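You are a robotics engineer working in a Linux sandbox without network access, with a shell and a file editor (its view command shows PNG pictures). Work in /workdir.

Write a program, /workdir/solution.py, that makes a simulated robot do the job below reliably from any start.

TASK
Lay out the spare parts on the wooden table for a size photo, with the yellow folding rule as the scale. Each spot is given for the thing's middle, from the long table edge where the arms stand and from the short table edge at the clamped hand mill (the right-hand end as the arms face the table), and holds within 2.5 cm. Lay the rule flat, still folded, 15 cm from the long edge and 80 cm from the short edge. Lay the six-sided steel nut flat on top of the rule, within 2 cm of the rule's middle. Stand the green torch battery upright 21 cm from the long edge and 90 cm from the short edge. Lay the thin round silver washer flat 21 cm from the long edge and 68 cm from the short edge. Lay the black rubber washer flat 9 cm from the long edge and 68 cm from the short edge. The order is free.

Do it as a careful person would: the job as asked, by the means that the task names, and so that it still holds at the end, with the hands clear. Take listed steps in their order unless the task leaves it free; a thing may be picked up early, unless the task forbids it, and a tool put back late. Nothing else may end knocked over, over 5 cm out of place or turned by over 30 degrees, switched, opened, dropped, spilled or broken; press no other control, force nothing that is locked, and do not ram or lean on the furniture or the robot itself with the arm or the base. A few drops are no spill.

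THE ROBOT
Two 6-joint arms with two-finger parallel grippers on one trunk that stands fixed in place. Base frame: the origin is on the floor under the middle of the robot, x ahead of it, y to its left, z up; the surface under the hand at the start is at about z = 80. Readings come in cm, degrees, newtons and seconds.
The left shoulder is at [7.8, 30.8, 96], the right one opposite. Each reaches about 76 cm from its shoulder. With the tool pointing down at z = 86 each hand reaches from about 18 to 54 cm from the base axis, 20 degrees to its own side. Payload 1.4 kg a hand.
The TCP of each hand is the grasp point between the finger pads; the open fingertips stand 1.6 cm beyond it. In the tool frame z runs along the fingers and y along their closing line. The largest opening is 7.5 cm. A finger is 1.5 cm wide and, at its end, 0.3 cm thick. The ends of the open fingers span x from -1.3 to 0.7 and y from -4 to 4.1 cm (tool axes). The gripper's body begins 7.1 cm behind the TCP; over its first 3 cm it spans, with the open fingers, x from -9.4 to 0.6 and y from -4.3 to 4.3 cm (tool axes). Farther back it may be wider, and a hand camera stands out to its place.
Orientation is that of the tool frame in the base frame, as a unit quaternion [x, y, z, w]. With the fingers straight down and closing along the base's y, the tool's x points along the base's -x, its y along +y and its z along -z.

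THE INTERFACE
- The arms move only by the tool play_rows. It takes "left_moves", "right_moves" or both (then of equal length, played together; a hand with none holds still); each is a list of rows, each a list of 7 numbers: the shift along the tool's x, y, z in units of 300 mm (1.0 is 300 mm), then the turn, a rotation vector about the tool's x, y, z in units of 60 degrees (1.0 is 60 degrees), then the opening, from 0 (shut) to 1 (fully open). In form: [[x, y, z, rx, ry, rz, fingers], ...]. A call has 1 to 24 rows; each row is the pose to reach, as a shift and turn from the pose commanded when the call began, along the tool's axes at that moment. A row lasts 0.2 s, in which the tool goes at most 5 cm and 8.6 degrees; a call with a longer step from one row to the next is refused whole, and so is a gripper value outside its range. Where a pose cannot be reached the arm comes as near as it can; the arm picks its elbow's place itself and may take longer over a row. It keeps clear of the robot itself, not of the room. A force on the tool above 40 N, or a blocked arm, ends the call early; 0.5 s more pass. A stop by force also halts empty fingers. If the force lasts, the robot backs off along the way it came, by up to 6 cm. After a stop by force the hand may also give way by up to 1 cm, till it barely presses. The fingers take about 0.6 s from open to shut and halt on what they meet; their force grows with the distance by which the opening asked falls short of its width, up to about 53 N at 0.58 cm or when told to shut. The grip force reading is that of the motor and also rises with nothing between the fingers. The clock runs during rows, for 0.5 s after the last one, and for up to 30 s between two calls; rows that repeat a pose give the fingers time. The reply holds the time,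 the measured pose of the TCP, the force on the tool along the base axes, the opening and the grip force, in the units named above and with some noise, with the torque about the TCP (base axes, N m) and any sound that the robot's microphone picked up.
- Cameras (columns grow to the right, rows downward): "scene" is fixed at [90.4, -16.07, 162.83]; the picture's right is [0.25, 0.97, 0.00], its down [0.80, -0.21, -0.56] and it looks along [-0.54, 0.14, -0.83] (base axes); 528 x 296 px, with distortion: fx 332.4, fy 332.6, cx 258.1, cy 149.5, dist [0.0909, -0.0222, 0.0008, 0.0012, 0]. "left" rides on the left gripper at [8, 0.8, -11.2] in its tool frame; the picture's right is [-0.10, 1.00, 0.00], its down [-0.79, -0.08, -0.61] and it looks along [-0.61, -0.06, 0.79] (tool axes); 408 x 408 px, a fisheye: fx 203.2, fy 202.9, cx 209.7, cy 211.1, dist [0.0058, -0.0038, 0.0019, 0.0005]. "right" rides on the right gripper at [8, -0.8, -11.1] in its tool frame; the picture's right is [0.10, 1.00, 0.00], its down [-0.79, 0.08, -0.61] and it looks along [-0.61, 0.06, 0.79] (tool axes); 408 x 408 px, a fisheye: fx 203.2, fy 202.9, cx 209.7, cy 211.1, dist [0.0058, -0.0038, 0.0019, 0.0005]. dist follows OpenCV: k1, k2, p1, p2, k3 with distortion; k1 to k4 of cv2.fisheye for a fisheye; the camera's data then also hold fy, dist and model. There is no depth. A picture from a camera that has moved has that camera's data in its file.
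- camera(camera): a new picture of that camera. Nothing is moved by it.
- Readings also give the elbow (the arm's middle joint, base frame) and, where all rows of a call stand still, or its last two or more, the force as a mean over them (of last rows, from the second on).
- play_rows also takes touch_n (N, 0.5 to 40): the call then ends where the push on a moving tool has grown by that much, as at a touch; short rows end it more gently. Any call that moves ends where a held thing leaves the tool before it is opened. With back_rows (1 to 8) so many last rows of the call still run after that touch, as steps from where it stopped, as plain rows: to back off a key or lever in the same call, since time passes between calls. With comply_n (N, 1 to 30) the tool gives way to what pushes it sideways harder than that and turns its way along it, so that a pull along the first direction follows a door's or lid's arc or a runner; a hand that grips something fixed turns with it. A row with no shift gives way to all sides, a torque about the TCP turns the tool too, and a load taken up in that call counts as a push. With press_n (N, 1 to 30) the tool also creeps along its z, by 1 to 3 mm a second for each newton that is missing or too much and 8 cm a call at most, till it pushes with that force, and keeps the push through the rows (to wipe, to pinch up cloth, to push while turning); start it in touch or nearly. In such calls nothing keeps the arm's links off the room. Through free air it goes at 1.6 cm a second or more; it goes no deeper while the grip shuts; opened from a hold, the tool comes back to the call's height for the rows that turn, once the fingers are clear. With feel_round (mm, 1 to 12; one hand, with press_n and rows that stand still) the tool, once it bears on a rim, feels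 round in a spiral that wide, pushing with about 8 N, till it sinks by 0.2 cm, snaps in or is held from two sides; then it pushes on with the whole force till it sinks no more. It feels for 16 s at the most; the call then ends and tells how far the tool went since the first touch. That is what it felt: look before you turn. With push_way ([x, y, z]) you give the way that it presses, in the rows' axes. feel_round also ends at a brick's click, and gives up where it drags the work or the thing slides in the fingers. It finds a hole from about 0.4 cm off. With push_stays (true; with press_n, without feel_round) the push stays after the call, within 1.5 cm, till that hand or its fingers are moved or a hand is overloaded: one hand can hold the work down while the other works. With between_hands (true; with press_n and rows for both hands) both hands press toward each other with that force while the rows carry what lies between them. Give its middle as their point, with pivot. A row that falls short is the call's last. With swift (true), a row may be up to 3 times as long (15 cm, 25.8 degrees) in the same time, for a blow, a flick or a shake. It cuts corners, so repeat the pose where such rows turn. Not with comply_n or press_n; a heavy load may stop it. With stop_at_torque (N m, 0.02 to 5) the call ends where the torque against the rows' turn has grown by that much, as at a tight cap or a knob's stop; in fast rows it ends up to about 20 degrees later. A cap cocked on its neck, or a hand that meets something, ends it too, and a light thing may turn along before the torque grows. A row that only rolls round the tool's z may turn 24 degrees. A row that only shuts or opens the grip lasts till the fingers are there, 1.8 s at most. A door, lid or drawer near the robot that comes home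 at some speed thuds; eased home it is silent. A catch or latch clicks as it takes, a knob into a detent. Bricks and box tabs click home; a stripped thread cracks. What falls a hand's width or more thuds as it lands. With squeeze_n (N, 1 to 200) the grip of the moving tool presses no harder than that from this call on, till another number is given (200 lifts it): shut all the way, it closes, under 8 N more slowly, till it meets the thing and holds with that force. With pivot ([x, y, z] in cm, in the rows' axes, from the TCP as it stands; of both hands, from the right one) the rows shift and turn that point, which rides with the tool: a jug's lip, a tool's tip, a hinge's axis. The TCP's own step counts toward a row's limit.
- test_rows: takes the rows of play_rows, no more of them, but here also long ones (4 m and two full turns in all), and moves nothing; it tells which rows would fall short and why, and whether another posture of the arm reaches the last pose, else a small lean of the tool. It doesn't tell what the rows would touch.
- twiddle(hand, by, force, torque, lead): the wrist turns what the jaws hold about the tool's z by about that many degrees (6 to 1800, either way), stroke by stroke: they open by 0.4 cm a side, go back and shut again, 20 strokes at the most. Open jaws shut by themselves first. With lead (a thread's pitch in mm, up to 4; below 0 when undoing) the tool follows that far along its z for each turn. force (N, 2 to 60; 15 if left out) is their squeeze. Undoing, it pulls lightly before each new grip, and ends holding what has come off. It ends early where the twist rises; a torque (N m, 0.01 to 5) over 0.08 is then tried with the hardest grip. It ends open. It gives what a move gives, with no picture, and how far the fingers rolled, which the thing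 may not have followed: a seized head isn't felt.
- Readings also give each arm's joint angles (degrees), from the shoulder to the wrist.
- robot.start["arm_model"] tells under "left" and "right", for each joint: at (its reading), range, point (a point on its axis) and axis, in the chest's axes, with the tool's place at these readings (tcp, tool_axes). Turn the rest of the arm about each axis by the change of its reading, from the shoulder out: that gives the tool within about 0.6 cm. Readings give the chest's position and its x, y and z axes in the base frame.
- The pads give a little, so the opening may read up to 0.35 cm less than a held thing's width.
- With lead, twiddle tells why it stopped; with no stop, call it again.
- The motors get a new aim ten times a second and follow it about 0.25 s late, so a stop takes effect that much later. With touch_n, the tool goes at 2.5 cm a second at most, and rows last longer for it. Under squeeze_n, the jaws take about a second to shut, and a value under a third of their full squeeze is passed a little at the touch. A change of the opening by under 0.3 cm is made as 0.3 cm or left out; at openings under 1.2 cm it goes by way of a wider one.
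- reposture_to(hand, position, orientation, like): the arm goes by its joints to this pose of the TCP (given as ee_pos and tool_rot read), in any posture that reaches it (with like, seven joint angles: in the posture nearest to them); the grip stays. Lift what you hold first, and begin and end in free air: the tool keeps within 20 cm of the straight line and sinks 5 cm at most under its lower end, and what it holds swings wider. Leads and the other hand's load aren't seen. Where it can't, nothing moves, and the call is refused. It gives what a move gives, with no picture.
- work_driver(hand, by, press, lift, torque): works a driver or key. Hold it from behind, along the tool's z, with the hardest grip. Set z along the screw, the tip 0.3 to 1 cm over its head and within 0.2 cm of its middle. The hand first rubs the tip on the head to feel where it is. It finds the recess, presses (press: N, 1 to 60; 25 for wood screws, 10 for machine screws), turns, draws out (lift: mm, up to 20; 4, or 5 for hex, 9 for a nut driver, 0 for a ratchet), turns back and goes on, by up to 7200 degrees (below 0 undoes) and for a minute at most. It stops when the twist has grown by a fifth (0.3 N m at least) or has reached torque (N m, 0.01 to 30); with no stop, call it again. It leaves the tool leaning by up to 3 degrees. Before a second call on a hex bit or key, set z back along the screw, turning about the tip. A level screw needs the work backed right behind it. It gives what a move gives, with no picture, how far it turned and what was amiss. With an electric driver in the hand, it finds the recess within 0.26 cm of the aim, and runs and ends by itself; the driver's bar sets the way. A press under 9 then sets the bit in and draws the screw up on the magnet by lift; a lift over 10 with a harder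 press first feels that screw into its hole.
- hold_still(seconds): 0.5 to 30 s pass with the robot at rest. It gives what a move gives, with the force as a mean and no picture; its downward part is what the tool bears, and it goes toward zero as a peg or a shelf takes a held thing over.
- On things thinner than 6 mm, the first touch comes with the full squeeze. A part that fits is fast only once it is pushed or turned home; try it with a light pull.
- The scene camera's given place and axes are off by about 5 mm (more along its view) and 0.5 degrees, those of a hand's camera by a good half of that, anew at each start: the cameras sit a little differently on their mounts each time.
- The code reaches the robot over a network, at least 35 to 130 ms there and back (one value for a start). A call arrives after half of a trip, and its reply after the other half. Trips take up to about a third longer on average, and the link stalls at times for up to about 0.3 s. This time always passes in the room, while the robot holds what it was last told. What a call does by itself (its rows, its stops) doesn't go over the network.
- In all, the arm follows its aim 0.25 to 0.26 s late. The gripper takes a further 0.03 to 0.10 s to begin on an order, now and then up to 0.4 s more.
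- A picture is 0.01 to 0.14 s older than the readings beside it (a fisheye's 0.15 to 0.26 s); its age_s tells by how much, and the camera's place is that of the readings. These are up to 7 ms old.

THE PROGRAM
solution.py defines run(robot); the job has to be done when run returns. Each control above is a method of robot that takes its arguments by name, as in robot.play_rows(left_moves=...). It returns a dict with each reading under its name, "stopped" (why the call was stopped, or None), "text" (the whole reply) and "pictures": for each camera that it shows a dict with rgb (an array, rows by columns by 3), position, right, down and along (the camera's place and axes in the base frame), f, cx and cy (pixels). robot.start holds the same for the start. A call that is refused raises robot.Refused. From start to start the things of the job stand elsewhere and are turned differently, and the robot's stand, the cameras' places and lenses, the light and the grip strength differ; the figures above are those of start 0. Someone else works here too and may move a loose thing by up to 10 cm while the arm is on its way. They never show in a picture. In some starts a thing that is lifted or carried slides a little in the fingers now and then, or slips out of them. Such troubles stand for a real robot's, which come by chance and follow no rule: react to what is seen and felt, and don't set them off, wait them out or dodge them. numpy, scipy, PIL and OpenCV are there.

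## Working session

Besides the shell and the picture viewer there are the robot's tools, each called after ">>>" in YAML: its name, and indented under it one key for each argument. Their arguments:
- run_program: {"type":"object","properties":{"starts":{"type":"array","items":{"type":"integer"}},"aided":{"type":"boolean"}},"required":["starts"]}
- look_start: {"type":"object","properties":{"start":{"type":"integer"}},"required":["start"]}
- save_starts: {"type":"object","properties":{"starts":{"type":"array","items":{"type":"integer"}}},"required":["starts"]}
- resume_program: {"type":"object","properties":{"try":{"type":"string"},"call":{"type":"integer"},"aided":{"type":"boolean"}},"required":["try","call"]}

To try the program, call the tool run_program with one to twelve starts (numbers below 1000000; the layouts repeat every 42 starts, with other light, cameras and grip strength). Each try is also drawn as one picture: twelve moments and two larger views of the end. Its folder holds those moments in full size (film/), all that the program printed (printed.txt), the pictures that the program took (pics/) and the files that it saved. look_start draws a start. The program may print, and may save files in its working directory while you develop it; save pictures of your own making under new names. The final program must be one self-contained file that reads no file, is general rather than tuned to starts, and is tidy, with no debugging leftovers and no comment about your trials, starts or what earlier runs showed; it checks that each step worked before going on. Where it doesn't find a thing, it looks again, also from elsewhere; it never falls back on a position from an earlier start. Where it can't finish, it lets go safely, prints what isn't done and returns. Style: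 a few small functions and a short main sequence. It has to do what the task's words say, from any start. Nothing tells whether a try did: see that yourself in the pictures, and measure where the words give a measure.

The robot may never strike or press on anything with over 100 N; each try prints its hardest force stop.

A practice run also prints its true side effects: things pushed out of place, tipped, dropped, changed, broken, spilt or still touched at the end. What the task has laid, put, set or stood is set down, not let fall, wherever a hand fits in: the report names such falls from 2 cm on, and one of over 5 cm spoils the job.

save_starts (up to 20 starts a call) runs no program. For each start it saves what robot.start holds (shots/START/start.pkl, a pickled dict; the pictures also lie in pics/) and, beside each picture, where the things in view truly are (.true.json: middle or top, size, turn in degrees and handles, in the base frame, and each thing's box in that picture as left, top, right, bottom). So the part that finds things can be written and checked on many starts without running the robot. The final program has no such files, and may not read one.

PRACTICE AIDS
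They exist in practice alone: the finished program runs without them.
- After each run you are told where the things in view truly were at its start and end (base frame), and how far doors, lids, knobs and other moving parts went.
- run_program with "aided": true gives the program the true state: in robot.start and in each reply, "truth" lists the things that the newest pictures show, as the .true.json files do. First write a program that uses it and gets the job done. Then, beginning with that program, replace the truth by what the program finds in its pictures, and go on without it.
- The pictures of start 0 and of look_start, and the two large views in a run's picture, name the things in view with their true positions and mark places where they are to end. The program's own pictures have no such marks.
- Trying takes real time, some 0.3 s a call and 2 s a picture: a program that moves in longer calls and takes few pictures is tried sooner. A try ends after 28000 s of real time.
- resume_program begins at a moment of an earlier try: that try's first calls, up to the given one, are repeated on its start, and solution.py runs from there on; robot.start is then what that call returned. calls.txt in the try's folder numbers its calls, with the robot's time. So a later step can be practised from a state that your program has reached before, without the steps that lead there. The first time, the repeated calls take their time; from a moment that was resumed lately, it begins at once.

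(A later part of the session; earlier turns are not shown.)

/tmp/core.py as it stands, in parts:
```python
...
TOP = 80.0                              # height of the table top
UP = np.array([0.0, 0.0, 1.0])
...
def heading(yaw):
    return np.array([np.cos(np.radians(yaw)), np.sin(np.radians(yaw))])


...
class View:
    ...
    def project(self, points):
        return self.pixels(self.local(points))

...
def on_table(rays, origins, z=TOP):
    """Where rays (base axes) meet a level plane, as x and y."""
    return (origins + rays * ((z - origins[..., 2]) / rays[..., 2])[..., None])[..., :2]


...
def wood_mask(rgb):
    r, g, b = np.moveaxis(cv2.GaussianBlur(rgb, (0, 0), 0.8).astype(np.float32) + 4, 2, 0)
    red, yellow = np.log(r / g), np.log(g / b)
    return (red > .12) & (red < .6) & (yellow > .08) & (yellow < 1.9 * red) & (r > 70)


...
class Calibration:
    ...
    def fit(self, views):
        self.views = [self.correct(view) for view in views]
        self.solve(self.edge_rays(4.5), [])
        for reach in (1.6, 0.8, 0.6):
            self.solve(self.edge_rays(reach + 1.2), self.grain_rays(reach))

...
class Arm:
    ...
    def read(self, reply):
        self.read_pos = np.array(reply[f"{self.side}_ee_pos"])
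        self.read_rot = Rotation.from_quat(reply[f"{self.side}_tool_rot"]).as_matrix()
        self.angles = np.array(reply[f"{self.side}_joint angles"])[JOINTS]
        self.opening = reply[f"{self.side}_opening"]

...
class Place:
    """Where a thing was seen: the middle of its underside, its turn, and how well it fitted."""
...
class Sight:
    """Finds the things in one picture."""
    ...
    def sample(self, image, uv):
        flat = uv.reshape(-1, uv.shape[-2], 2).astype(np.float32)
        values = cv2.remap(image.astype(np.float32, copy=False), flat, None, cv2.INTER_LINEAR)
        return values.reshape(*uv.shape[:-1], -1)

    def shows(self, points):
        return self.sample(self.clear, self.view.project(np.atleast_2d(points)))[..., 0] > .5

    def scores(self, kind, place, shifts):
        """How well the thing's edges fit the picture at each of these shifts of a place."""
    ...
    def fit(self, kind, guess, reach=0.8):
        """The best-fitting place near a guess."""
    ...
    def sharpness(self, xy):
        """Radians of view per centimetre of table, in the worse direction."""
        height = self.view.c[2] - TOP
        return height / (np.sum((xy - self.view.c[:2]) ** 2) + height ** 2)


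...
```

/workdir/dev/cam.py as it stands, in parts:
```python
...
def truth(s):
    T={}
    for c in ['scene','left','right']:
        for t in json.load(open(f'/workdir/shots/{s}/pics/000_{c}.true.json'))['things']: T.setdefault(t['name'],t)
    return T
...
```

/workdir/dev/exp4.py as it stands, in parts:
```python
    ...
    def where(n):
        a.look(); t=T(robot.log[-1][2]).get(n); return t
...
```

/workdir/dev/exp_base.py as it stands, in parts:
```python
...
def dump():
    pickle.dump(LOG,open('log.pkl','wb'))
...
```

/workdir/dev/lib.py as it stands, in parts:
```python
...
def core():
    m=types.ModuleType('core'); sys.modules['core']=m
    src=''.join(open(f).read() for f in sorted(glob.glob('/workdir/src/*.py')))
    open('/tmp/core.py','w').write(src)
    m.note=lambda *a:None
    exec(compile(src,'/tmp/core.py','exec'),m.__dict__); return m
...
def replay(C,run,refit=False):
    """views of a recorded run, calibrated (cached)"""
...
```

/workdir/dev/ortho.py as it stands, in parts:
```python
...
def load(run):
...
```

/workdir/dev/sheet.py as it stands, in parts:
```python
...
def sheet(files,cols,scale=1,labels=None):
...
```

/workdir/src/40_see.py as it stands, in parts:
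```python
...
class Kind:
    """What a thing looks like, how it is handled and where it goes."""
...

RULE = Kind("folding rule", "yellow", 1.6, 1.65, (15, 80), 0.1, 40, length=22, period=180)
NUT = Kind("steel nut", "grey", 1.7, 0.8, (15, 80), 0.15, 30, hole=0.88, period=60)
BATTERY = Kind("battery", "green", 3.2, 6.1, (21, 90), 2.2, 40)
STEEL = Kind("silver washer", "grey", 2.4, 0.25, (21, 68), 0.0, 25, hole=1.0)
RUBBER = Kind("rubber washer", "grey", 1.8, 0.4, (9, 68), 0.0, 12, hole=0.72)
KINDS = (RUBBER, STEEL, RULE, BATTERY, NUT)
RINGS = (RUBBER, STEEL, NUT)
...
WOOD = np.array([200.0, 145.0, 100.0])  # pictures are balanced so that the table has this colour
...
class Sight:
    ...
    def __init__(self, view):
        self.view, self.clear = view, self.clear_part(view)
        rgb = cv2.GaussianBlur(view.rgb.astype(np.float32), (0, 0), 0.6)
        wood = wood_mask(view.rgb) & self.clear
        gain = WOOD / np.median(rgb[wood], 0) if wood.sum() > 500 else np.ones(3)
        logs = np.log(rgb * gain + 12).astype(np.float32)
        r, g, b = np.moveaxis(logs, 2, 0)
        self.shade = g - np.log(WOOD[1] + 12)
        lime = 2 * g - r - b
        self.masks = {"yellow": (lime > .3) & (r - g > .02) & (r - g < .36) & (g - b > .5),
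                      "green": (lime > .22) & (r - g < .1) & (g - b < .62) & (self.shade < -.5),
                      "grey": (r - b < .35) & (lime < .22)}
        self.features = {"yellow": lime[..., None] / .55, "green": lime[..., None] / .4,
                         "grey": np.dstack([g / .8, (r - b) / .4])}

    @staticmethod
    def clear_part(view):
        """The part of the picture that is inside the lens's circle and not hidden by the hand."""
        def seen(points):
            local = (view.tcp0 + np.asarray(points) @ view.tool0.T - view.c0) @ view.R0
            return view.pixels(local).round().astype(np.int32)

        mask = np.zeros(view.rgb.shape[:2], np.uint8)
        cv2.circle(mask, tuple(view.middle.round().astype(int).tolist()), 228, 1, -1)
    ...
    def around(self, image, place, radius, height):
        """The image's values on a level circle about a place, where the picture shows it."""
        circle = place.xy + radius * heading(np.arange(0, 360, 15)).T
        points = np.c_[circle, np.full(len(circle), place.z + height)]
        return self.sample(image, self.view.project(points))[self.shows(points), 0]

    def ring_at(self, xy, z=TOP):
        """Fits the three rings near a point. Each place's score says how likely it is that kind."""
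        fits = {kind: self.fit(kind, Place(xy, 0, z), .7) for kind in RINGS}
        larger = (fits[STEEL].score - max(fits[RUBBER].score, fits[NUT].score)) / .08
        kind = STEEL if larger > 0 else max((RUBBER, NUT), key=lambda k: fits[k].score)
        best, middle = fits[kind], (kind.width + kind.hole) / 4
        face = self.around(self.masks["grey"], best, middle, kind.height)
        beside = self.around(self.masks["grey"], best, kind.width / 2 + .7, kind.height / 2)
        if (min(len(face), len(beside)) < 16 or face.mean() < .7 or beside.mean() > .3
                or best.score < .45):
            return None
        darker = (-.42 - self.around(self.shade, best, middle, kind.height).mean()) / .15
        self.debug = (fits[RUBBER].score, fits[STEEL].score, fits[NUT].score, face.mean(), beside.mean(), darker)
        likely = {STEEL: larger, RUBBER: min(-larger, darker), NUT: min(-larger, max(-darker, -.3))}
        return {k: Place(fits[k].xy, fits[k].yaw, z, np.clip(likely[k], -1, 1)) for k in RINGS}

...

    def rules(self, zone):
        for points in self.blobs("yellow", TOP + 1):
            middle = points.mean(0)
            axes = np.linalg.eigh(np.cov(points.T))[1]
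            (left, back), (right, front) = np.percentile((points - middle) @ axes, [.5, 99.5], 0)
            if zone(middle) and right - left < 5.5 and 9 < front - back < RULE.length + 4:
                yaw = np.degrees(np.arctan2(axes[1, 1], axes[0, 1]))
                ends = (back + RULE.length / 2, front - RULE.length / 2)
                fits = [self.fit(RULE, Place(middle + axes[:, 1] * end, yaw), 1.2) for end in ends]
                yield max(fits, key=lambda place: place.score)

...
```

View /workdir/v/a.png

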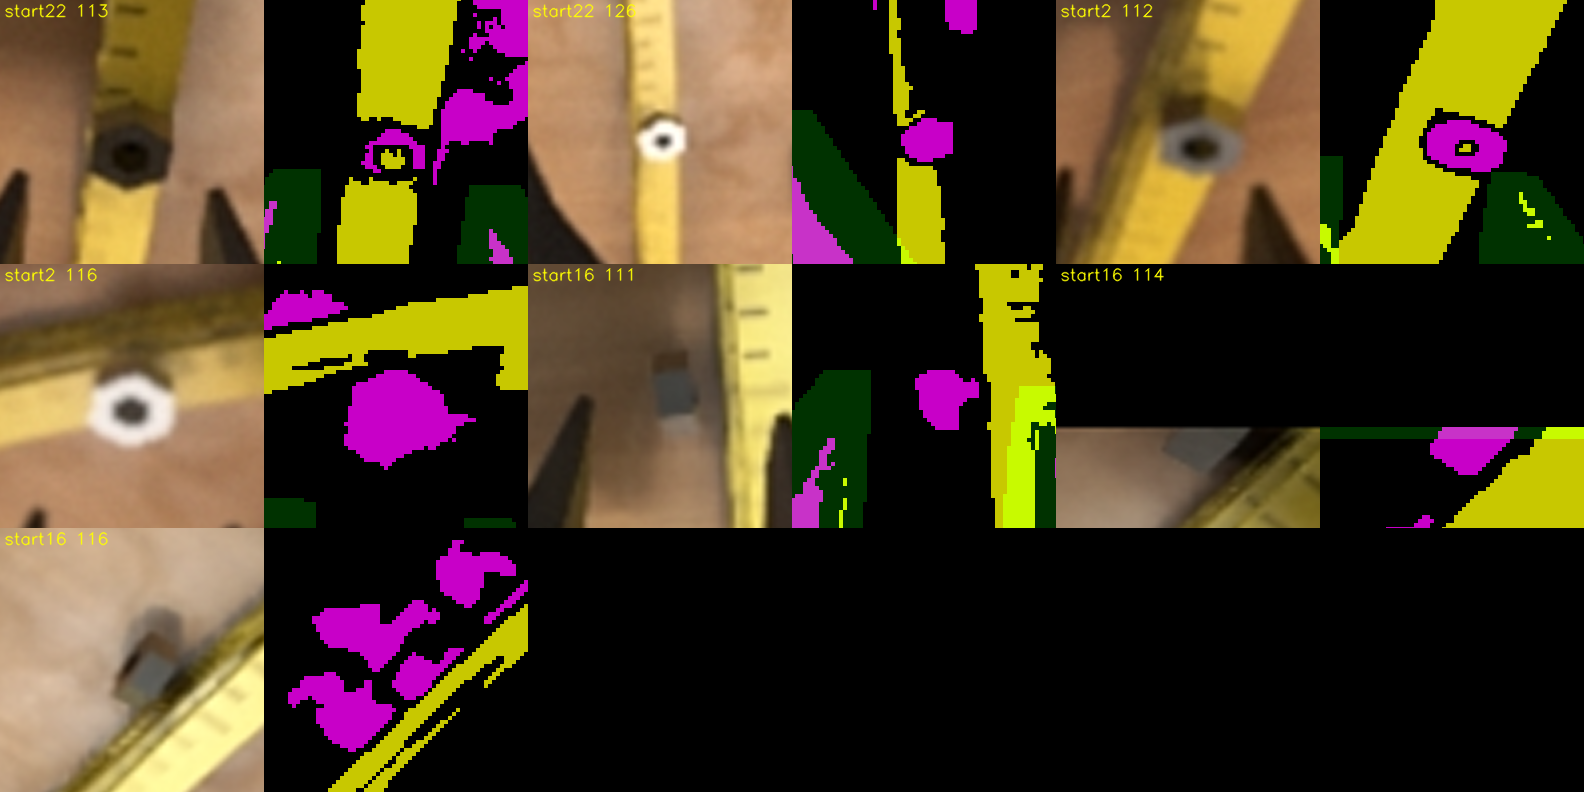

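```bash
cd /workdir/dev; cat >> lib.py <<'E'
NAMES={'STEEL':'steel washer','RUBBER':'tap washer','NUT':'large nut','RULE':'folding rule','BATTERY':'torch battery'}
def dataset(C,pats):
    for d in sorted(sum([glob.glob(f'/workdir/runs/{a}*') for a in pats],[])):
        if not os.path.exists(d+'/cal.pkl'): continue
        run=d.split('/')[-1]; cal,V,log=replay(C,run)
        tb=[t for t in log[0][2]['truth'] if t['name']=='work table'][0]['centre']
        known={}
        for v in V:
            v.run=run; v.corner=np.array([tb[0]-42.5,tb[1]-80]); v.edge_x=cal.edge_x
            known.update(v.truth); v.known=dict(known)
        for v in V[::-1]:
            for k,t in known.items(): v.known.setdefault(k,t)
            known.update(v.truth)
            
        yield from V
E
cat > t_col.py <<'E'
from lib import *
import cv2
C=core(); R={}
for v in dataset(C,sys.argv[1:]):
    s=C.Sight(v)
    rgb=cv2.GaussianBlur(v.rgb.astype(np.float32),(0,0),.6); wood=C.wood_mask(v.rgb)&s.clear
    L=np.log(rgb*C.WOOD/np.median(rgb[wood],0)+12).astype(np.float32); r,g,b=np.moveaxis(L,2,0)
    F=np.dstack([g-np.log(157),r-g,g-b,r-b,2*g-r-b])
    def add(name,P):
        P=np.array(P); P=P[s.shows(P)]
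        if len(P): R.setdefault(name,[]).append(np.median(s.sample(F,v.project(P)),0))
    for n,name in NAMES.items():
        k=getattr(C,n); T=v.truth.get(name)
        if not T or T['tilt']>3: continue
        c=np.array(T['centre'])
        if s.sharpness(c[:2])<.02 or not s.shows(c).all() or np.linalg.norm(c-v.tcp0)<2.5: continue
        z=81.65 if k is C.NUT and c[2]>81.8 else 80
        f=s.fit(k,C.Place(c[:2],T['yaw'] if k is C.RULE else 0,z),.9)
        if k in C.RINGS:
            add(n,np.c_[f.xy+(k.width+k.hole)/4*C.heading(np.arange(0,360,20)).T,np.full(18,z+k.height)])
            if z==80: add('wood',np.c_[f.xy+2.5*C.heading(np.arange(0,360,20)).T,np.full(18,80)])
        elif k is C.RULE:
            for a in (-8,-3,3,8): add(n,np.c_[f.xy+np.outer(a+np.linspace(-1,1,5),C.heading(f.yaw)),np.full(5,81.65)])
        else:
            d=v.c[:2]-f.xy; d/=np.linalg.norm(d); add(n,np.c_[np.tile(f.xy+1.6*d,(5,1)),80+np.linspace(1.2,3,5)])
print('shade r-g g-b r-b lime')
for n,a in R.items(): print(n,len(a)); print(np.percentile(a,[0,2,10,50,90,98,100],axis=0).T)
E
python t_col.py 007 008
```

```text
shade r-g g-b r-b lime
STEEL 111
[[-1.22 -1.01 -0.14  0.36  0.63  0.67  0.75]
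 [-0.04 -0.03 -0.01  0.05  0.08  0.1   0.12]
 [-0.08 -0.06 -0.04  0.01  0.06  0.09  0.13]
 [-0.12 -0.09 -0.03  0.05  0.13  0.18  0.25]
 [-0.06 -0.05 -0.05 -0.04  0.    0.03  0.03]]
wood 279
[[-0.76 -0.6  -0.41  0.02  0.13  0.19  0.35]
 [ 0.2   0.22  0.25  0.29  0.31  0.33  0.35]
 [ 0.17  0.2   0.24  0.31  0.37  0.42  0.48]
 [ 0.39  0.43  0.5   0.6   0.68  0.74  0.77]
 [-0.05 -0.03 -0.02  0.02  0.05  0.1   0.2 ]]
RUBBER 101
[[-1.4  -1.32 -1.25 -0.74 -0.56 -0.49  0.07]
 [ 0.02  0.03  0.04  0.07  0.16  0.23  0.27]
 [-0.02 -0.02  0.    0.04  0.13  0.2   0.27]
 [ 0.01  0.01  0.04  0.11  0.28  0.43  0.53]
 [-0.06 -0.06 -0.05 -0.04 -0.02 -0.    0.01]]
RULE 417
[[-0.32 -0.26 -0.17  0.4   0.46  0.49  0.55]
 [-0.02  0.05  0.12  0.16  0.19  0.21  0.22]
 [ 0.35  0.43  0.55  0.79  0.99  1.09  1.2 ]
 [ 0.35  0.53  0.68  0.96  1.17  1.29  1.41]
 [ 0.29  0.33  0.42  0.63  0.82  0.9   0.99]]
BATTERY 77
[[-1.21 -1.16 -1.07 -0.98 -0.76 -0.59 -0.29]
 [-0.34 -0.3  -0.22 -0.09  0.04  0.14  0.31]
 [ 0.18  0.19  0.24  0.35  0.42  0.46  0.46]
 [-0.16 -0.1   0.06  0.27  0.45  0.55  0.62]
 [ 0.    0.2   0.31  0.45  0.53  0.59  0.61]]
NUT 108
[[-1.2  -1.08 -0.61  0.16  0.57  0.65  0.67]
 [-0.04 -0.02  0.02  0.06  0.17  0.2   0.29]
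 [-0.07 -0.05 -0.02  0.02  0.25  0.91  1.04]
 [-0.12 -0.06  0.    0.08  0.52  1.11  1.23]
 [-0.07 -0.05 -0.05 -0.03  0.06  0.73  0.86]]
```

```bash
cd /workdir; python - <<'E'
p='src/40_see.py'; s=open(p).read()
old=s[s.index('        self.shade = g - np.log'):s.index('    @staticmethod')]
new='''        self.shade, self.warmth, self.lime = g - np.log(WOOD[1] + 12), r - b, 2 * g - r - b
        self.masks = {"yellow": (self.lime > .2) & (abs(r - g - .15) < .17) & (self.shade > -.8),
                      "green": (self.lime > .22) & (r - g < .1) & (g - b < .62) & (self.shade < -.5)}
        self.features = {"yellow": self.lime[..., None] / .55, "green": self.lime[..., None] / .4,
                         "grey": np.dstack([self.shade / .8, self.warmth / .4])}

'''
s=s.replace(old,new)
old=s[s.index('    def ring_at'):s.index('    def rules')]
new='''    def spots(self, zone):
        """Middles of the small colourless spots that differ from what is all round them."""
        cell, (x, y, z) = .15, self.view.c - TOP * UP
        xs, ys = (np.arange(v - 2.2 * z, v + 2.2 * z, cell) for v in (x, y))
        layers = np.dstack([self.features["grey"], self.lime, self.clear]).astype(np.float32)
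        plan = self.view.plan(layers, xs, ys, TOP + .5)
        face, near = cv2.GaussianBlur(plan, (0, 0), .45 / cell), cv2.GaussianBlur(plan, (0, 0), .2 / cell)
        steps = (1.8 / cell * heading(np.arange(0, 360, 45)).T).round().astype(int)
        gaps = [np.linalg.norm((face - np.roll(near, step, (0, 1)))[..., :2], axis=2) for step in steps]
        odd = np.sort(gaps, 0)[1] * (face[..., 1] < 1.3) * (face[..., 2] < .35) * (face[..., 3] > .8)
        peaks = np.argwhere((odd > .3) & (odd == ndimage.maximum_filter(odd, int(2 / cell))))
        return [xy for xy in np.c_[xs[peaks[:, 0]], ys[peaks[:, 1]]] if zone(xy)]

    def ring_at(self, xy, z=TOP):
        """Fits the three rings near a point. Each place's score says how likely it is that kind."""
        fits = {kind: self.fit(kind, Place(xy, 0, z), .7) for kind in RINGS}
        larger = (fits[STEEL].score - max(fits[RUBBER].score, fits[NUT].score)) / .08
        kind = STEEL if larger > 0 else max((RUBBER, NUT), key=lambda k: fits[k].score)
        best, grey = fits[kind], self.features["grey"]
        face = self.around(np.dstack([grey, self.lime]), best, (kind.width + kind.hole) / 4, kind.height)
        beside = self.around(grey, best, kind.width / 2 + .45, kind.height)
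        if min(len(face), len(beside)) < 12:
            return None
        shade, warmth, lime = tone = np.median(face, 0)
        spread = np.percentile(np.linalg.norm((face - tone)[:, :2], axis=1), 75)
        apart = np.percentile(np.linalg.norm(beside - tone[:2], axis=1), 20)
        hole = np.linalg.norm(self.around(grey, best, .1, kind.height).mean(0) - tone[:2])
        self.debug = (fits[RUBBER].score, fits[STEEL].score, fits[NUT].score, shade * .8, warmth * .4, lime, spread, apart, hole)
        darker = (-.42 - shade * .8) / .15
        likely = {STEEL: larger, RUBBER: min(-larger, darker), NUT: min(-larger, max(-darker, -.3))}
        return {k: Place(fits[k].xy, fits[k].yaw, z, np.clip(likely[k], -1, 1)) for k in RINGS}

    def rings(self, zone):
        return [self.ring_at(xy) for xy in self.spots(zone)]

'''
s=s.replace(old,new)
s=s.replace("return self.sample(image, self.view.project(points))[self.shows(points), 0]","return self.sample(image, self.view.project(points))[self.shows(points)]")
open(p,'w').write(s)
E
cd dev; cat > t_rings.py <<'E'
from lib import *; import time
C=core(); rows=[]; t0=time.time(); n=0; miss=[]
for v in dataset(C,sys.argv[1:]):
    s=C.Sight(v); n+=1
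    zone=lambda p:0<p[0]-v.edge_x<42 and 20<p[1]-v.corner[1]<135 and s.sharpness(p)>.012
    S=s.spots(zone); used=set()
    for i,name in enumerate(['RUBBER','STEEL','NUT']):
        k=getattr(C,name); T=v.truth.get(NAMES[name]) or v.known.get(NAMES[name]); c=np.array(T['centre'])
        top=np.r_[c[:2],c[2]+k.height/2]; flat=C.on_table(top-v.c,v.c,80.5)
        m=[j for j,p in enumerate(S) if np.linalg.norm(p-flat)<1.8]; used|=set(m)
        if T['tilt']>3 or NAMES[name] not in v.truth or not zone(c[:2]) or not s.shows(top+[[0,0,0],[1,0,0],[-1,0,0],[0,1,0],[0,-1,0]]).all(): continue
        if not m: miss.append((v.run,v.call,name,round(s.sharpness(c[:2]),3))); continue
        z=81.65 if c[2]>81.8 else 80
        p=min((S[j] for j in m),key=lambda p:np.linalg.norm(p-flat)); p=C.on_table(np.r_[p,80.5]-v.c,v.c,z+.5)
        f=s.ring_at(p,z)
        if f: rows.append((v.run,v.call,i if z==80 else 3,s.sharpness(p),*s.debug,*(f[k].xy-c[:2]),*p))
    for j,p in enumerate(S):
        if j not in used and s.ring_at(p): rows.append((v.run,v.call,-1,s.sharpness(p),*s.debug,0,0,*p))
print(n,'views',(time.time()-t0)/n,'s each; missed',miss)
pickle.dump(rows,open('/tmp/rings.pkl','wb'))
a=np.array([r[2:] for r in rows],float)
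print('sharp fitR fitS fitN shade warm lime spread apart hole dx dy')
for i in (0,1,2,3,-1):
    for lo,hi in ((.012,.025),(.025,1)):
        b=a[(a[:,0]==i)&(a[:,1]>lo)&(a[:,1]<=hi)]
        if len(b): print(i,lo,len(b)); print(np.percentile(b[:,1:13],[0,5,50,95,100],axis=0))
E
python t_rings.py 007 008
```

```text
260 views 1.3115340012770433 s each; missed [('008_start12', 0, 'RUBBER', np.float64(0.013)), ('008_start12', 3, 'RUBBER', np.float64(0.013)), ('008_start16', 22, 'NUT', np.float64(0.012)), ('008_start16', 65, 'RUBBER', np.float64(0.012)), ('008_start2', 0, 'RUBBER', np.float64(0.015)), ('008_start2', 95, 'NUT', np.float64(0.012)), ('008_start22', 167, 'NUT', np.float64(0.044)), ('008_start22', 170, 'NUT', np.float64(0.049)), ('008_start22', 172, 'NUT', np.float64(0.037)), ('008_start22', 201, 'NUT', np.float64(0.051)), ('008_start22', 212, 'NUT', np.float64(0.048)), ('008_start22', 226, 'NUT', np.float64(0.049)), ('008_start31', 3, 'RUBBER', np.float64(0.014)), ('008_start31', 95, 'NUT', np.float64(0.012))]
sharp fitR fitS fitN shade warm lime spread apart hole dx dy
0 0.012 65
[[ 0.01  0.56  0.45  0.52 -1.03  0.17 -0.06  0.09  0.56  0.33 -0.56 -1.18]
 [ 0.01  0.59  0.5   0.57 -0.89  0.22 -0.05  0.1   0.69  0.36 -0.45 -1.01]
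 [ 0.02  0.67  0.56  0.63 -0.68  0.38 -0.03  0.2   0.91  0.54 -0.21 -0.31]
 [ 0.02  0.81  0.69  0.74 -0.51  0.48  0.01  0.43  1.12  0.85  0.25  0.42]
 [ 0.02  0.85  0.73  0.77 -0.45  0.53  0.02  0.46  1.27  1.13  0.47  0.6 ]]
0 0.025 80
[[ 0.03  0.15  0.15  0.16 -1.39  0.01 -0.06  0.04  0.21  0.03 -0.45 -1.06]
 [ 0.03  0.59  0.4   0.54 -1.29  0.03 -0.06  0.04  0.86  0.28 -0.35 -0.6 ]
 [ 0.04  0.73  0.48  0.63 -0.74  0.1  -0.04  0.11  1.28  0.96 -0.03 -0.14]
 [ 0.05  0.85  0.57  0.7  -0.51  0.25 -0.02  0.32  1.78  1.58  0.28  0.34]
 [ 0.07  0.91  0.62  0.74  0.07  0.53 -0.    0.36  1.9   1.83  0.65  0.41]]
1 0.012 89
[[ 0.01  0.32  0.49  0.34 -0.22  0.01 -0.07  0.    0.69  0.19 -0.5  -1.29]
 [ 0.01  0.45  0.56  0.45 -0.16  0.04 -0.06  0.03  0.74  0.24 -0.33 -0.94]
 [ 0.02  0.52  0.66  0.51  0.25  0.14 -0.04  0.14  1.    0.62  0.01 -0.15]
 [ 0.02  0.6   0.82  0.59  0.56  0.25  0.02  0.18  1.29  1.08  0.48  0.28]
 [ 0.02  0.63  0.85  0.62  0.75  0.36  0.07  0.24  1.39  1.22  1.07  0.46]]
1 0.025 80
[[ 0.03  0.37  0.63  0.36 -1.22 -0.12 -0.06  0.    1.05  0.9  -0.44 -0.65]
 [ 0.03  0.42  0.66  0.39 -0.91 -0.06 -0.05  0.01  1.07  1.01 -0.33 -0.46]
 [ 0.04  0.51  0.76  0.49  0.3   0.04 -0.03  0.08  1.31  1.28  0.02 -0.12]
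 [ 0.05  0.58  0.83  0.56  0.65  0.16  0.    0.71  1.45  1.55  0.35  0.32]
 [ 0.06  0.61  0.86  0.58  0.69  0.19  0.03  1.44  1.53  1.69  0.55  0.36]]
2 0.012 39
[[ 0.01  0.58  0.56  0.58 -0.29 -0.   -0.06  0.05  0.56  0.25 -0.77 -1.07]
 [ 0.01  0.64  0.59  0.61 -0.25  0.05 -0.05  0.07  0.74  0.29 -0.6  -0.76]
 [ 0.02  0.78  0.66  0.73  0.17  0.15 -0.04  0.15  1.02  0.91 -0.11 -0.23]
 [ 0.02  0.9   0.76  0.84  0.49  0.3   0.    0.23  1.25  1.76  0.33  0.28]
 [ 0.02  0.93  0.89  0.85  0.54  0.35  0.05  0.99  1.25  1.97  0.51  0.65]]
2 0.025 42
[[ 0.03  0.43  0.38  0.42 -1.07 -0.08 -0.06  0.01  0.16  0.85 -0.4  -0.97]
 [ 0.03  0.46  0.39  0.46 -0.89 -0.05 -0.05  0.03  0.27  1.02 -0.26 -0.54]
 [ 0.04  0.8   0.58  0.72  0.12  0.07 -0.03  0.11  1.23  1.81  0.1   0.02]
 [ 0.05  0.94  0.72  0.86  0.63  0.53  0.08  1.46  1.41  2.72  0.36  0.44]
 [ 0.06  1.1   0.79  1.04  0.67  0.67  0.34  2.21  1.48  3.24  0.5   0.47]]
3 0.012 5
[[ 0.02  0.82  0.72  0.72  0.03  0.02 -0.04  0.08  1.11  1.01 -0.11 -0.35]
 [ 0.02  0.82  0.72  0.73  0.08  0.02 -0.04  0.08  1.12  1.01 -0.05 -0.33]
 [ 0.02  0.85  0.76  0.76  0.5   0.05 -0.03  0.09  1.26  1.07  0.25 -0.06]
 [ 0.02  0.92  0.78  0.83  0.56  0.18  0.    0.13  1.31  1.73  0.37  0.05]
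 [ 0.02  0.92  0.79  0.83  0.58  0.21  0.    0.14  1.31  1.81  0.4   0.05]]
3 0.025 34
[[ 0.03  0.65  0.51  0.61 -1.07 -0.12 -0.05  0.02  0.8   1.16 -0.22 -0.65]
 [ 0.03  0.72  0.55  0.67 -0.98 -0.06 -0.05  0.04  1.07  1.27 -0.19 -0.48]
 [ 0.03  0.88  0.67  0.79  0.17  0.06 -0.03  0.1   1.35  2.14  0.18  0.01]
 [ 0.04  0.97  0.77  0.89  0.62  0.24  0.01  0.44  1.5   2.53  0.38  0.34]
 [ 0.05  0.98  0.83  0.93  0.65  0.36  0.07  0.7   1.72  2.82  0.52  0.44]]
-1 0.012 2843
[[ 0.01  0.18  0.16  0.21 -2.13 -0.13 -0.08  0.06  0.02   nan  0.    0.  ]
 [ 0.01  0.32  0.29  0.34 -1.15  0.05 -0.05  0.19  0.11   nan  0.    0.  ]
 [ 0.02  0.49  0.48  0.51 -0.33  0.32 -0.01  0.48  0.35   nan  0.    0.  ]
 [ 0.02  0.66  0.64  0.7   0.41  0.66  0.46  1.2   0.79   nan  0.    0.  ]
 [ 0.02  0.85  0.8   0.93  0.59  1.25  0.88  1.96  1.32   nan  0.    0.  ]]
-1 0.025 839
[[ 0.03  0.12  0.13  0.13 -1.57 -0.4  -0.08  0.06  0.02   nan  0.    0.  ]
 [ 0.03  0.2   0.19  0.22 -1.16 -0.01 -0.04  0.19  0.1    nan  0.    0.  ]
 [ 0.03  0.38  0.36  0.39 -0.44  0.41  0.03  0.54  0.35   nan  0.    0.  ]
 [ 0.05  0.55  0.51  0.57  0.31  0.92  0.56  1.29  0.93   nan  0.    0.  ]
 [ 0.09  0.77  0.64  0.7   0.59  1.35  0.94  2.55  1.31   nan  0.    0.  ]]/tmp/core.py:609: RuntimeWarning: Mean of empty slice.
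  hole = np.linalg.norm(self.around(grey, best, .1, kind.height).mean(0) - tone[:2])
numpy/_core/_methods.py:136: RuntimeWarning: invalid value encountered in divide
  ret = um.true_divide(
```

```bash
cd /workdir/dev; cat > t_false.py <<'E'
from lib import *; from sheet import *
C=core(); rows=pickle.load(open('/tmp/rings.pkl','rb'))
a=np.array([r[2:] for r in rows],float); lab=a[:,0]; sharp=a[:,1]; fit=a[:,2:5].max(1); warm,lime,spread,apart,hole=a[:,6],a[:,7],a[:,8],a[:,9],a[:,10]
ok=(fit>.55)&(warm<.5)&(lime<.12)&(apart>.62)&(hole>.25)&(spread<apart*.8)
print('true kept',ok[lab>=0].mean(),'false kept',ok[lab<0].sum())
V={(v.run,v.call,v.side):v for v in dataset(C,sys.argv[1:])}
ims=[];L=[]
for i in list(np.where(ok&(lab<0))[0][:40])+list(np.where(~ok&(lab>=0)&(sharp>.02))[0][:32]):
    r=rows[i]
    for side in('left','right'):
        v=V.get((r[0],r[1],side))
        if v is not None and abs(C.Sight.sharpness(type('o',(),{'view':v}),a[i,-2:])-sharp[i])<1e-6: break
    u=v.project(np.r_[a[i,-2:],80.5]); Z=3;H=22; M=np.array([[1/Z,0,u[0]-H],[0,1/Z,u[1]-H]])
    ims.append(cv2.warpAffine(v.rgb[...,::-1].copy(),M,(2*H*Z,)*2,flags=cv2.INTER_CUBIC|cv2.WARP_INVERSE_MAP)); L.append(f'{len(L)} {r[2]} {r[0][9:]}/{r[1]}'); 
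    if lab[i]>=0: print(len(L)-1,a[i,1:11])
cv2.imwrite('../v/a.png',sheet(ims,12,1,L))
E
python t_false.py 007 008
```

```text
true kept 0.9331797235023042 false kept 62
40 [ 0.05  0.15  0.15  0.16  0.07  0.53 -0.    0.18  0.21  0.03]
41 [ 0.02  0.32  0.49  0.34  0.49  0.15 -0.05  0.    0.7   0.41]
42 [ 0.03  0.63  0.48  0.59 -0.65  0.17 -0.05  0.09  1.2   0.21]
43 [ 0.03  0.67  0.52  0.64 -0.74  0.23 -0.04  0.09  1.27  0.25]
44 [ 0.05  0.53  0.79  0.51  0.36  0.03 -0.03  1.44  1.16  1.69]
45 [ 0.03  0.58  0.48  0.59 -0.61  0.33 -0.02  0.36  0.88  0.16]
46 [ 0.04  0.77  0.68  0.73 -0.93  0.37  0.08  1.96  0.75  1.07]
47 [ 0.02  0.69  0.64  0.72 -0.13  0.21 -0.01  0.99  0.56  0.45]
48 [ 0.04  0.6   0.48  0.6  -0.48  0.51  0.05  1.48  0.72  1.29]
49 [ 0.06  0.48  0.38  0.47 -0.13  0.51 -0.01  1.09  0.17  1.21]
50 [ 0.05  0.78  0.56  0.69  0.35  0.04 -0.04  2.21  1.14  2.12]
51 [ 0.04  0.52  0.39  0.46 -0.81  0.67  0.34  1.26  0.27  0.85]
52 [ 0.04  0.43  0.39  0.42 -0.12  0.5  -0.03  0.88  0.3   0.95]
53 [ 0.04  0.45  0.39  0.45 -0.29  0.53 -0.    0.81  0.27  1.08]
54 [ 0.05  0.46  0.39  0.46 -0.88  0.55  0.05  0.88  0.16  1.06]
55 [ 0.04  0.46  0.41  0.46 -0.22  0.52 -0.02  0.92  0.4   1.02]
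56 [ 0.04  0.8   0.6   0.75 -0.46  0.19 -0.02  0.7   0.8   1.93]
57 [ 0.05  0.57  0.79  0.55 -0.9   0.18  0.02  1.23  1.35  1.56]
```

View /workdir/v/a.png

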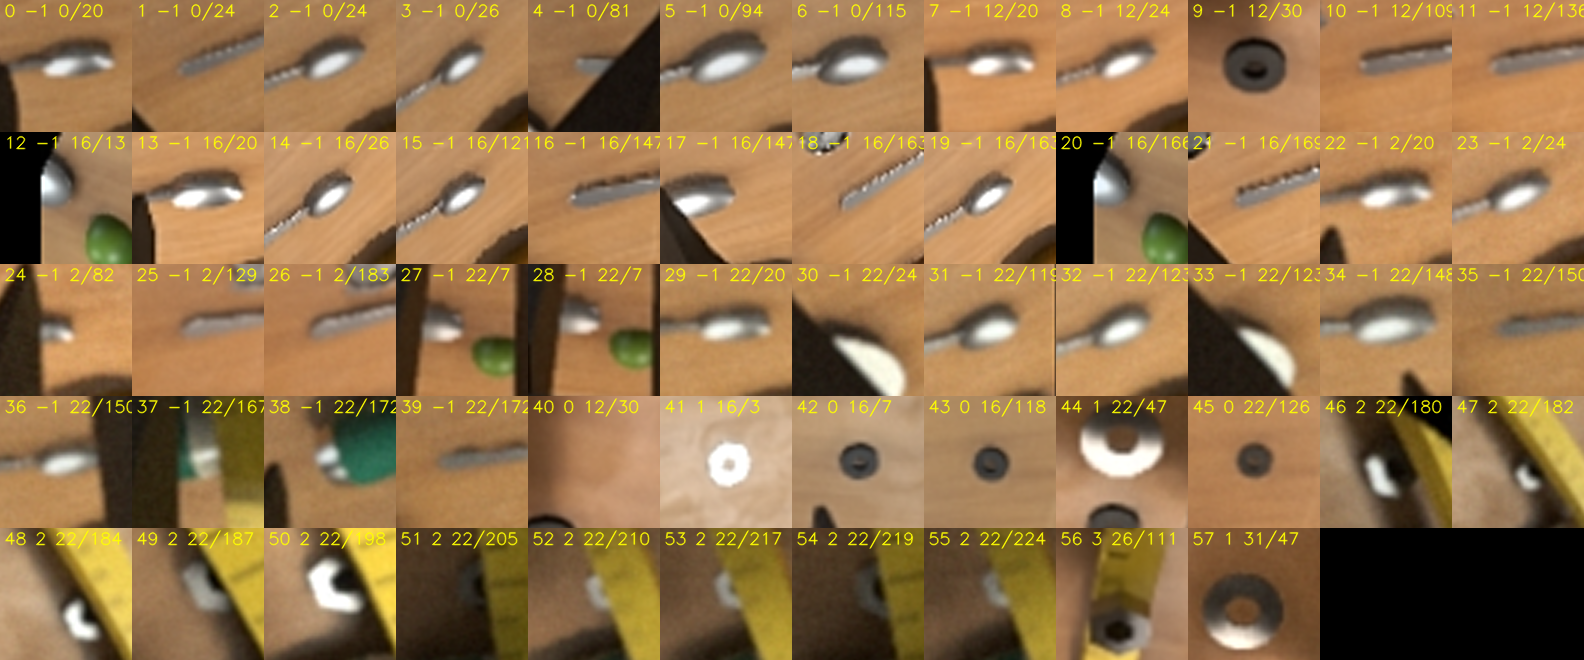

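```bash
cd /workdir/dev; cat > t_size.py <<'E'
from lib import *; import itertools
C=core(); D={n:[] for n in NAMES}
for v in dataset(C,sys.argv[1:]):
    s=None
    for n,name in NAMES.items():
        T=v.truth.get(name); k=getattr(C,n)
        if not T or T['tilt']>2: continue
        c=np.array(T['centre']); s=s or C.Sight(v)
        if s.sharpness(c[:2])<.033 or np.linalg.norm(c-v.tcp0)<3 or not s.shows(c+[[0,0,0],[1,0,0],[-1,0,0],[0,1,0],[0,-1,0]]).all(): continue
        z=81.65 if n=='NUT' and c[2]>81.8 else 80
        D[n].append((s,s.fit(k,C.Place(c[:2],T['yaw'] if n=='RULE' else 0,z),.9)))
def ev(n): 
    k=getattr(C,n); t=np.arange(-4,5)*.05; sh=np.dstack(np.meshgrid(t,t)).reshape(-1,2)
    return np.mean([s.scores(k,f,sh).max() for s,f in D[n]])
for n in D:
    k=getattr(C,n); print(n,len(D[n]))
    for attr,vals in (('width',np.arange(-.2,.31,.05)),('hole',np.arange(-.3,.21,.05)),('height',np.arange(-.3,.31,.1)),('length',np.arange(-.6,1.01,.2))):
        v0=getattr(k,attr)
        if not v0 or (n=='BATTERY' and attr=='height'): continue
        r=[]
        for d in vals: object.__setattr__(k,attr,v0+d); r.append(ev(n))
        object.__setattr__(k,attr,v0+vals[np.argmax(r)]); print('  ',attr,v0,'->',round(getattr(k,attr),2),np.round(r,3))
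for lo,hi in itertools.product((0,.2,.45,.7),(3.2,3.4,3.6,3.8)):
    C.GREEN_BAND=(lo,hi); t=np.arange(-8,9)*.05; sh=np.dstack(np.meshgrid(t,t)).reshape(-1,2)
    print(lo,hi,round(np.mean([s.scores(C.BATTERY,f,sh).max() for s,f in D['BATTERY']]),3),end=' | ')
E
python t_size.py 007 008_start12 008_start26 008_start31 008_start2/ 008_start16
```

```text
STEEL 31
   width 2.4 -> 2.45 [0.68 0.71 0.74 0.76 0.77 0.77 0.77 0.75 0.73 0.7  0.67]
   hole 1.0 -> 0.9 [0.76 0.77 0.77 0.78 0.78 0.78 0.77 0.76 0.75 0.73 0.71]
   height 0.25 -> 0.05 [0.78 0.78 0.78 0.78 0.77 0.76 0.74]
RUBBER 38
   width 1.8 -> 1.75 [0.75 0.76 0.77 0.77 0.77 0.75 0.73 0.7  0.67 0.64 0.61]
   hole 0.72 -> 0.67 [0.75 0.76 0.77 0.77 0.78 0.78 0.77 0.76 0.75 0.74 0.72]
   height 0.4 -> 0.4 [0.77 0.77 0.77 0.78 0.77 0.76 0.74]
NUT 17
   width 1.7 -> 1.8 [0.71 0.75 0.78 0.81 0.82 0.83 0.83 0.82 0.81 0.79 0.76]
   hole 0.88 -> 0.63 [0.91 0.91 0.91 0.9  0.88 0.86 0.83 0.81 0.78 0.75 0.72]
   height 0.8 -> 0.7 [0.85 0.91 0.91 0.91 0.9  0.89 0.85]
RULE 27
   width 1.6 -> 1.75 [0.56 0.58 0.59 0.6  0.61 0.62 0.62 0.62 0.62 0.61 0.6 ]
   height 1.65 -> 1.85 [0.56 0.58 0.61 0.62 0.63 0.64 0.63]
   length 22 -> 22.2 [0.56 0.6  0.62 0.64 0.64 0.62 0.57 0.52 0.5 ]
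BATTERY 21
   width 3.2 -> 3.1 [0.42 0.42 0.42 0.42 0.42 0.42 0.42 0.41 0.41 0.41 0.4 ]
0 3.2 0.419 | 0 3.4 0.417 | 0 3.6 0.396 | 0 3.8 0.365 | 0.2 3.2 0.407 | 0.2 3.4 0.42 | 0.2 3.6 0.414 | 0.2 3.8 0.389 | 0.45 3.2 0.382 | 0.45 3.4 0.406 | 0.45 3.6 0.421 | 0.45 3.8 0.414 | 0.7 3.2 0.377 | 0.7 3.4 0.38 | 0.7 3.6 0.405 | 0.7 3.8 0.42 | 
```

```bash
cd /workdir; python - <<'E'
p='src/40_see.py'; s=open(p).read()
s=s.replace('NUT = Kind("steel nut", "grey", 1.7, 0.8, (15, 80), 0.15, 30, hole=0.88, period=60)','NUT = Kind("steel nut", "grey", 1.75, 0.8, (15, 80), 0.15, 30, hole=0.7, period=60)')
s=s.replace('hole=1.0)','hole=0.95)').replace('hole=0.72)','hole=0.7)').replace('length=22,','length=22.1,')
s=s.replace('''        beside = self.around(grey, best, kind.width / 2 + .45, kind.height)
        if min(len(face), len(beside)) < 12:
            return None''','''        beside = self.around(grey, best, kind.width / 2 + .7, kind.height / 2)
        if min(len(face), len(beside)) < 12 or not self.shows(np.r_[best.xy, z + kind.height]):
            return None''')
s=s.replace("lime, spread, apart, hole)","lime, beside[:, 1].min() * .4, apart, hole)")
s=s.replace("(odd > .3)","(odd > .4)")
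open(p,'w').write(s)
E
cd dev; sed -i 's/spread apart/cold apart/' t_rings.py; python t_rings.py 007 008 2>&1 | cut -c1-400
```

```text
260 views 1.1838937942798322 s each; missed [('008_start12', 0, 'RUBBER', np.float64(0.013)), ('008_start12', 3, 'RUBBER', np.float64(0.013)), ('008_start12', 30, 'RUBBER', np.float64(0.054)), ('008_start16', 22, 'NUT', np.float64(0.012)), ('008_start16', 65, 'RUBBER', np.float64(0.012)), ('008_start2', 0, 'RUBBER', np.float64(0.015)), ('008_start2', 95, 'NUT', np.float64(0.012)), ('008_start22', 
sharp fitR fitS fitN shade warm lime cold apart hole dx dy
0 0.012 65
[[ 0.01  0.56  0.45  0.52 -1.03  0.17 -0.06  0.38  0.66  0.33 -0.56 -1.18]
 [ 0.01  0.59  0.5   0.55 -0.89  0.21 -0.05  0.43  0.8   0.36 -0.47 -1.01]
 [ 0.02  0.67  0.56  0.62 -0.68  0.38 -0.03  0.52  1.    0.55 -0.21 -0.31]
 [ 0.02  0.8   0.69  0.73 -0.52  0.48  0.01  0.59  1.19  0.86  0.27  0.44]
 [ 0.02  0.85  0.73  0.76 -0.45  0.53  0.02  0.61  1.28  1.13  0.47  0.6 ]]
0 0.025 79
[[ 0.03  0.56  0.38  0.5  -1.39  0.01 -0.06  0.04  0.93  0.08 -0.45 -1.06]
 [ 0.03  0.61  0.4   0.55 -1.3   0.03 -0.06  0.34  0.99  0.32 -0.35 -0.56]
 [ 0.04  0.73  0.48  0.66 -0.74  0.09 -0.04  0.48  1.33  1.01 -0.03 -0.12]
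 [ 0.05  0.86  0.56  0.76 -0.52  0.23 -0.02  0.68  1.81  1.58  0.28  0.34]
 [ 0.07  0.91  0.62  0.81 -0.45  0.4  -0.    0.73  1.92  1.83  0.4   0.41]]
1 0.012 89
[[ 0.01  0.32  0.5   0.33 -0.23  0.01 -0.07  0.36  0.78  0.2  -0.5  -1.29]
 [ 0.01  0.45  0.56  0.45 -0.16  0.04 -0.06  0.42  0.91  0.24 -0.33 -0.94]
 [ 0.02  0.52  0.67  0.51  0.25  0.14 -0.04  0.54  1.12  0.62  0.01 -0.16]
 [ 0.02  0.61  0.82  0.59  0.56  0.25  0.02  0.63  1.4   1.07  0.47  0.28]
 [ 0.02  0.63  0.85  0.63  0.75  0.36  0.07  0.76  1.47  1.22  1.07  0.46]]
1 0.025 80
[[ 0.03  0.37  0.64  0.37 -1.23 -0.12 -0.06  0.3   1.06  0.9  -0.44 -0.65]
 [ 0.03  0.42  0.67  0.41 -0.91 -0.06 -0.05  0.34  1.11  1.01 -0.33 -0.46]
 [ 0.04  0.51  0.76  0.5   0.3   0.04 -0.03  0.49  1.33  1.28  0.02 -0.12]
 [ 0.05  0.58  0.84  0.57  0.65  0.16  0.    0.64  1.45  1.55  0.32  0.32]
 [ 0.06  0.61  0.87  0.6   0.69  0.19  0.03  0.7   1.55  1.7   0.55  0.36]]
2 0.012 39
[[ 0.01  0.58  0.56  0.56 -0.47 -0.   -0.06  0.34  0.64  0.25 -0.62 -1.07]
 [ 0.01  0.64  0.59  0.61 -0.27  0.05 -0.05  0.35  0.81  0.29 -0.6  -0.79]
 [ 0.02  0.78  0.67  0.77  0.17  0.15 -0.04  0.48  1.07  0.92 -0.08 -0.21]
 [ 0.02  0.91  0.77  0.89  0.49  0.3   0.01  0.63  1.26  1.76  0.33  0.27]
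 [ 0.02  0.93  0.9   0.92  0.54  0.35  0.07  0.65  1.38  1.96  0.51  0.68]]
2 0.025 40
[[ 0.03  0.43  0.39  0.42 -1.07 -0.08 -0.06 -0.    0.2   0.95 -0.43 -1.  ]
 [ 0.03  0.46  0.4   0.45 -0.9  -0.05 -0.05  0.05  0.38  1.07 -0.29 -0.46]
 [ 0.04  0.81  0.6   0.8   0.16  0.07 -0.04  0.44  1.23  1.85  0.12  0.09]
 [ 0.05  0.95  0.74  0.94  0.63  0.51  0.05  0.59  1.39  2.74  0.42  0.47]
 [ 0.06  1.1   0.82  1.12  0.67  0.52  0.11  0.61  1.5   3.22  0.5   0.49]]
3 0.012 5
[[ 0.02  0.82  0.73  0.78  0.03  0.02 -0.04  0.36  1.15  1.01 -0.11 -0.35]
 [ 0.02  0.82  0.73  0.78  0.08  0.02 -0.04  0.38  1.16  1.01 -0.05 -0.33]
 [ 0.02  0.85  0.77  0.79  0.5   0.05 -0.03  0.44  1.32  1.07  0.22 -0.06]
 [ 0.02  0.92  0.8   0.89  0.56  0.18  0.    0.64  1.35  1.73  0.37  0.03]
 [ 0.02  0.92  0.8   0.9   0.57  0.2   0.    0.66  1.35  1.8   0.4   0.04]]
3 0.025 34
[[ 0.03  0.65  0.51  0.68 -1.07 -0.12 -0.05  0.3   0.84  1.16 -0.22 -0.65]
 [ 0.03  0.72  0.55  0.73 -0.98 -0.06 -0.05  0.31  1.11  1.27 -0.19 -0.5 ]
 [ 0.03  0.88  0.68  0.87  0.17  0.06 -0.03  0.51  1.4   2.14  0.19  0.01]
 [ 0.04  0.98  0.79  0.98  0.62  0.24  0.01  0.62  1.5   2.64  0.38  0.32]
 [ 0.05  0.98  0.85  1.02  0.64  0.35  0.07  0.66  1.58  2.89  0.52  0.44]]
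-1 0.012 2626
[[ 0.01  0.19  0.16  0.2  -2.16 -0.14 -0.08 -0.36  0.03  0.    0.    0.  ]
 [ 0.01  0.33  0.3   0.34 -1.15  0.05 -0.05 -0.05  0.14  0.03  0.    0.  ]
 [ 0.02  0.49  0.48  0.51 -0.37  0.31 -0.01  0.09  0.4   0.17  0.    0.  ]
 [ 0.02  0.67  0.64  0.7   0.4   0.65  0.43  0.35  0.88  0.63  0.    0.  ]
 [ 0.02  0.86  0.8   0.92  0.59  1.2   0.87  0.67  1.73  1.59  0.    0.  ]]
-1 0.025 672
[[ 0.03  0.14  0.13  0.15 -1.65 -0.4  -0.08 -0.63  0.04  0.    0.    0.  ]
 [ 0.03  0.25  0.23  0.26 -1.24 -0.02 -0.04 -0.49  0.14  0.05  0.    0.  ]
 [ 0.03  0.39  0.37  0.4  -0.57  0.32  0.03  0.07  0.45  0.27  0.    0.  ]
 [ 0.05  0.56  0.52  0.57  0.32  0.82  0.54  0.41  1.11  1.23  0.    0.  ]
 [ 0.07  0.78  0.64  0.69  0.59  1.29  0.9   0.53  1.64  1.8   0.    0.  ]]
```

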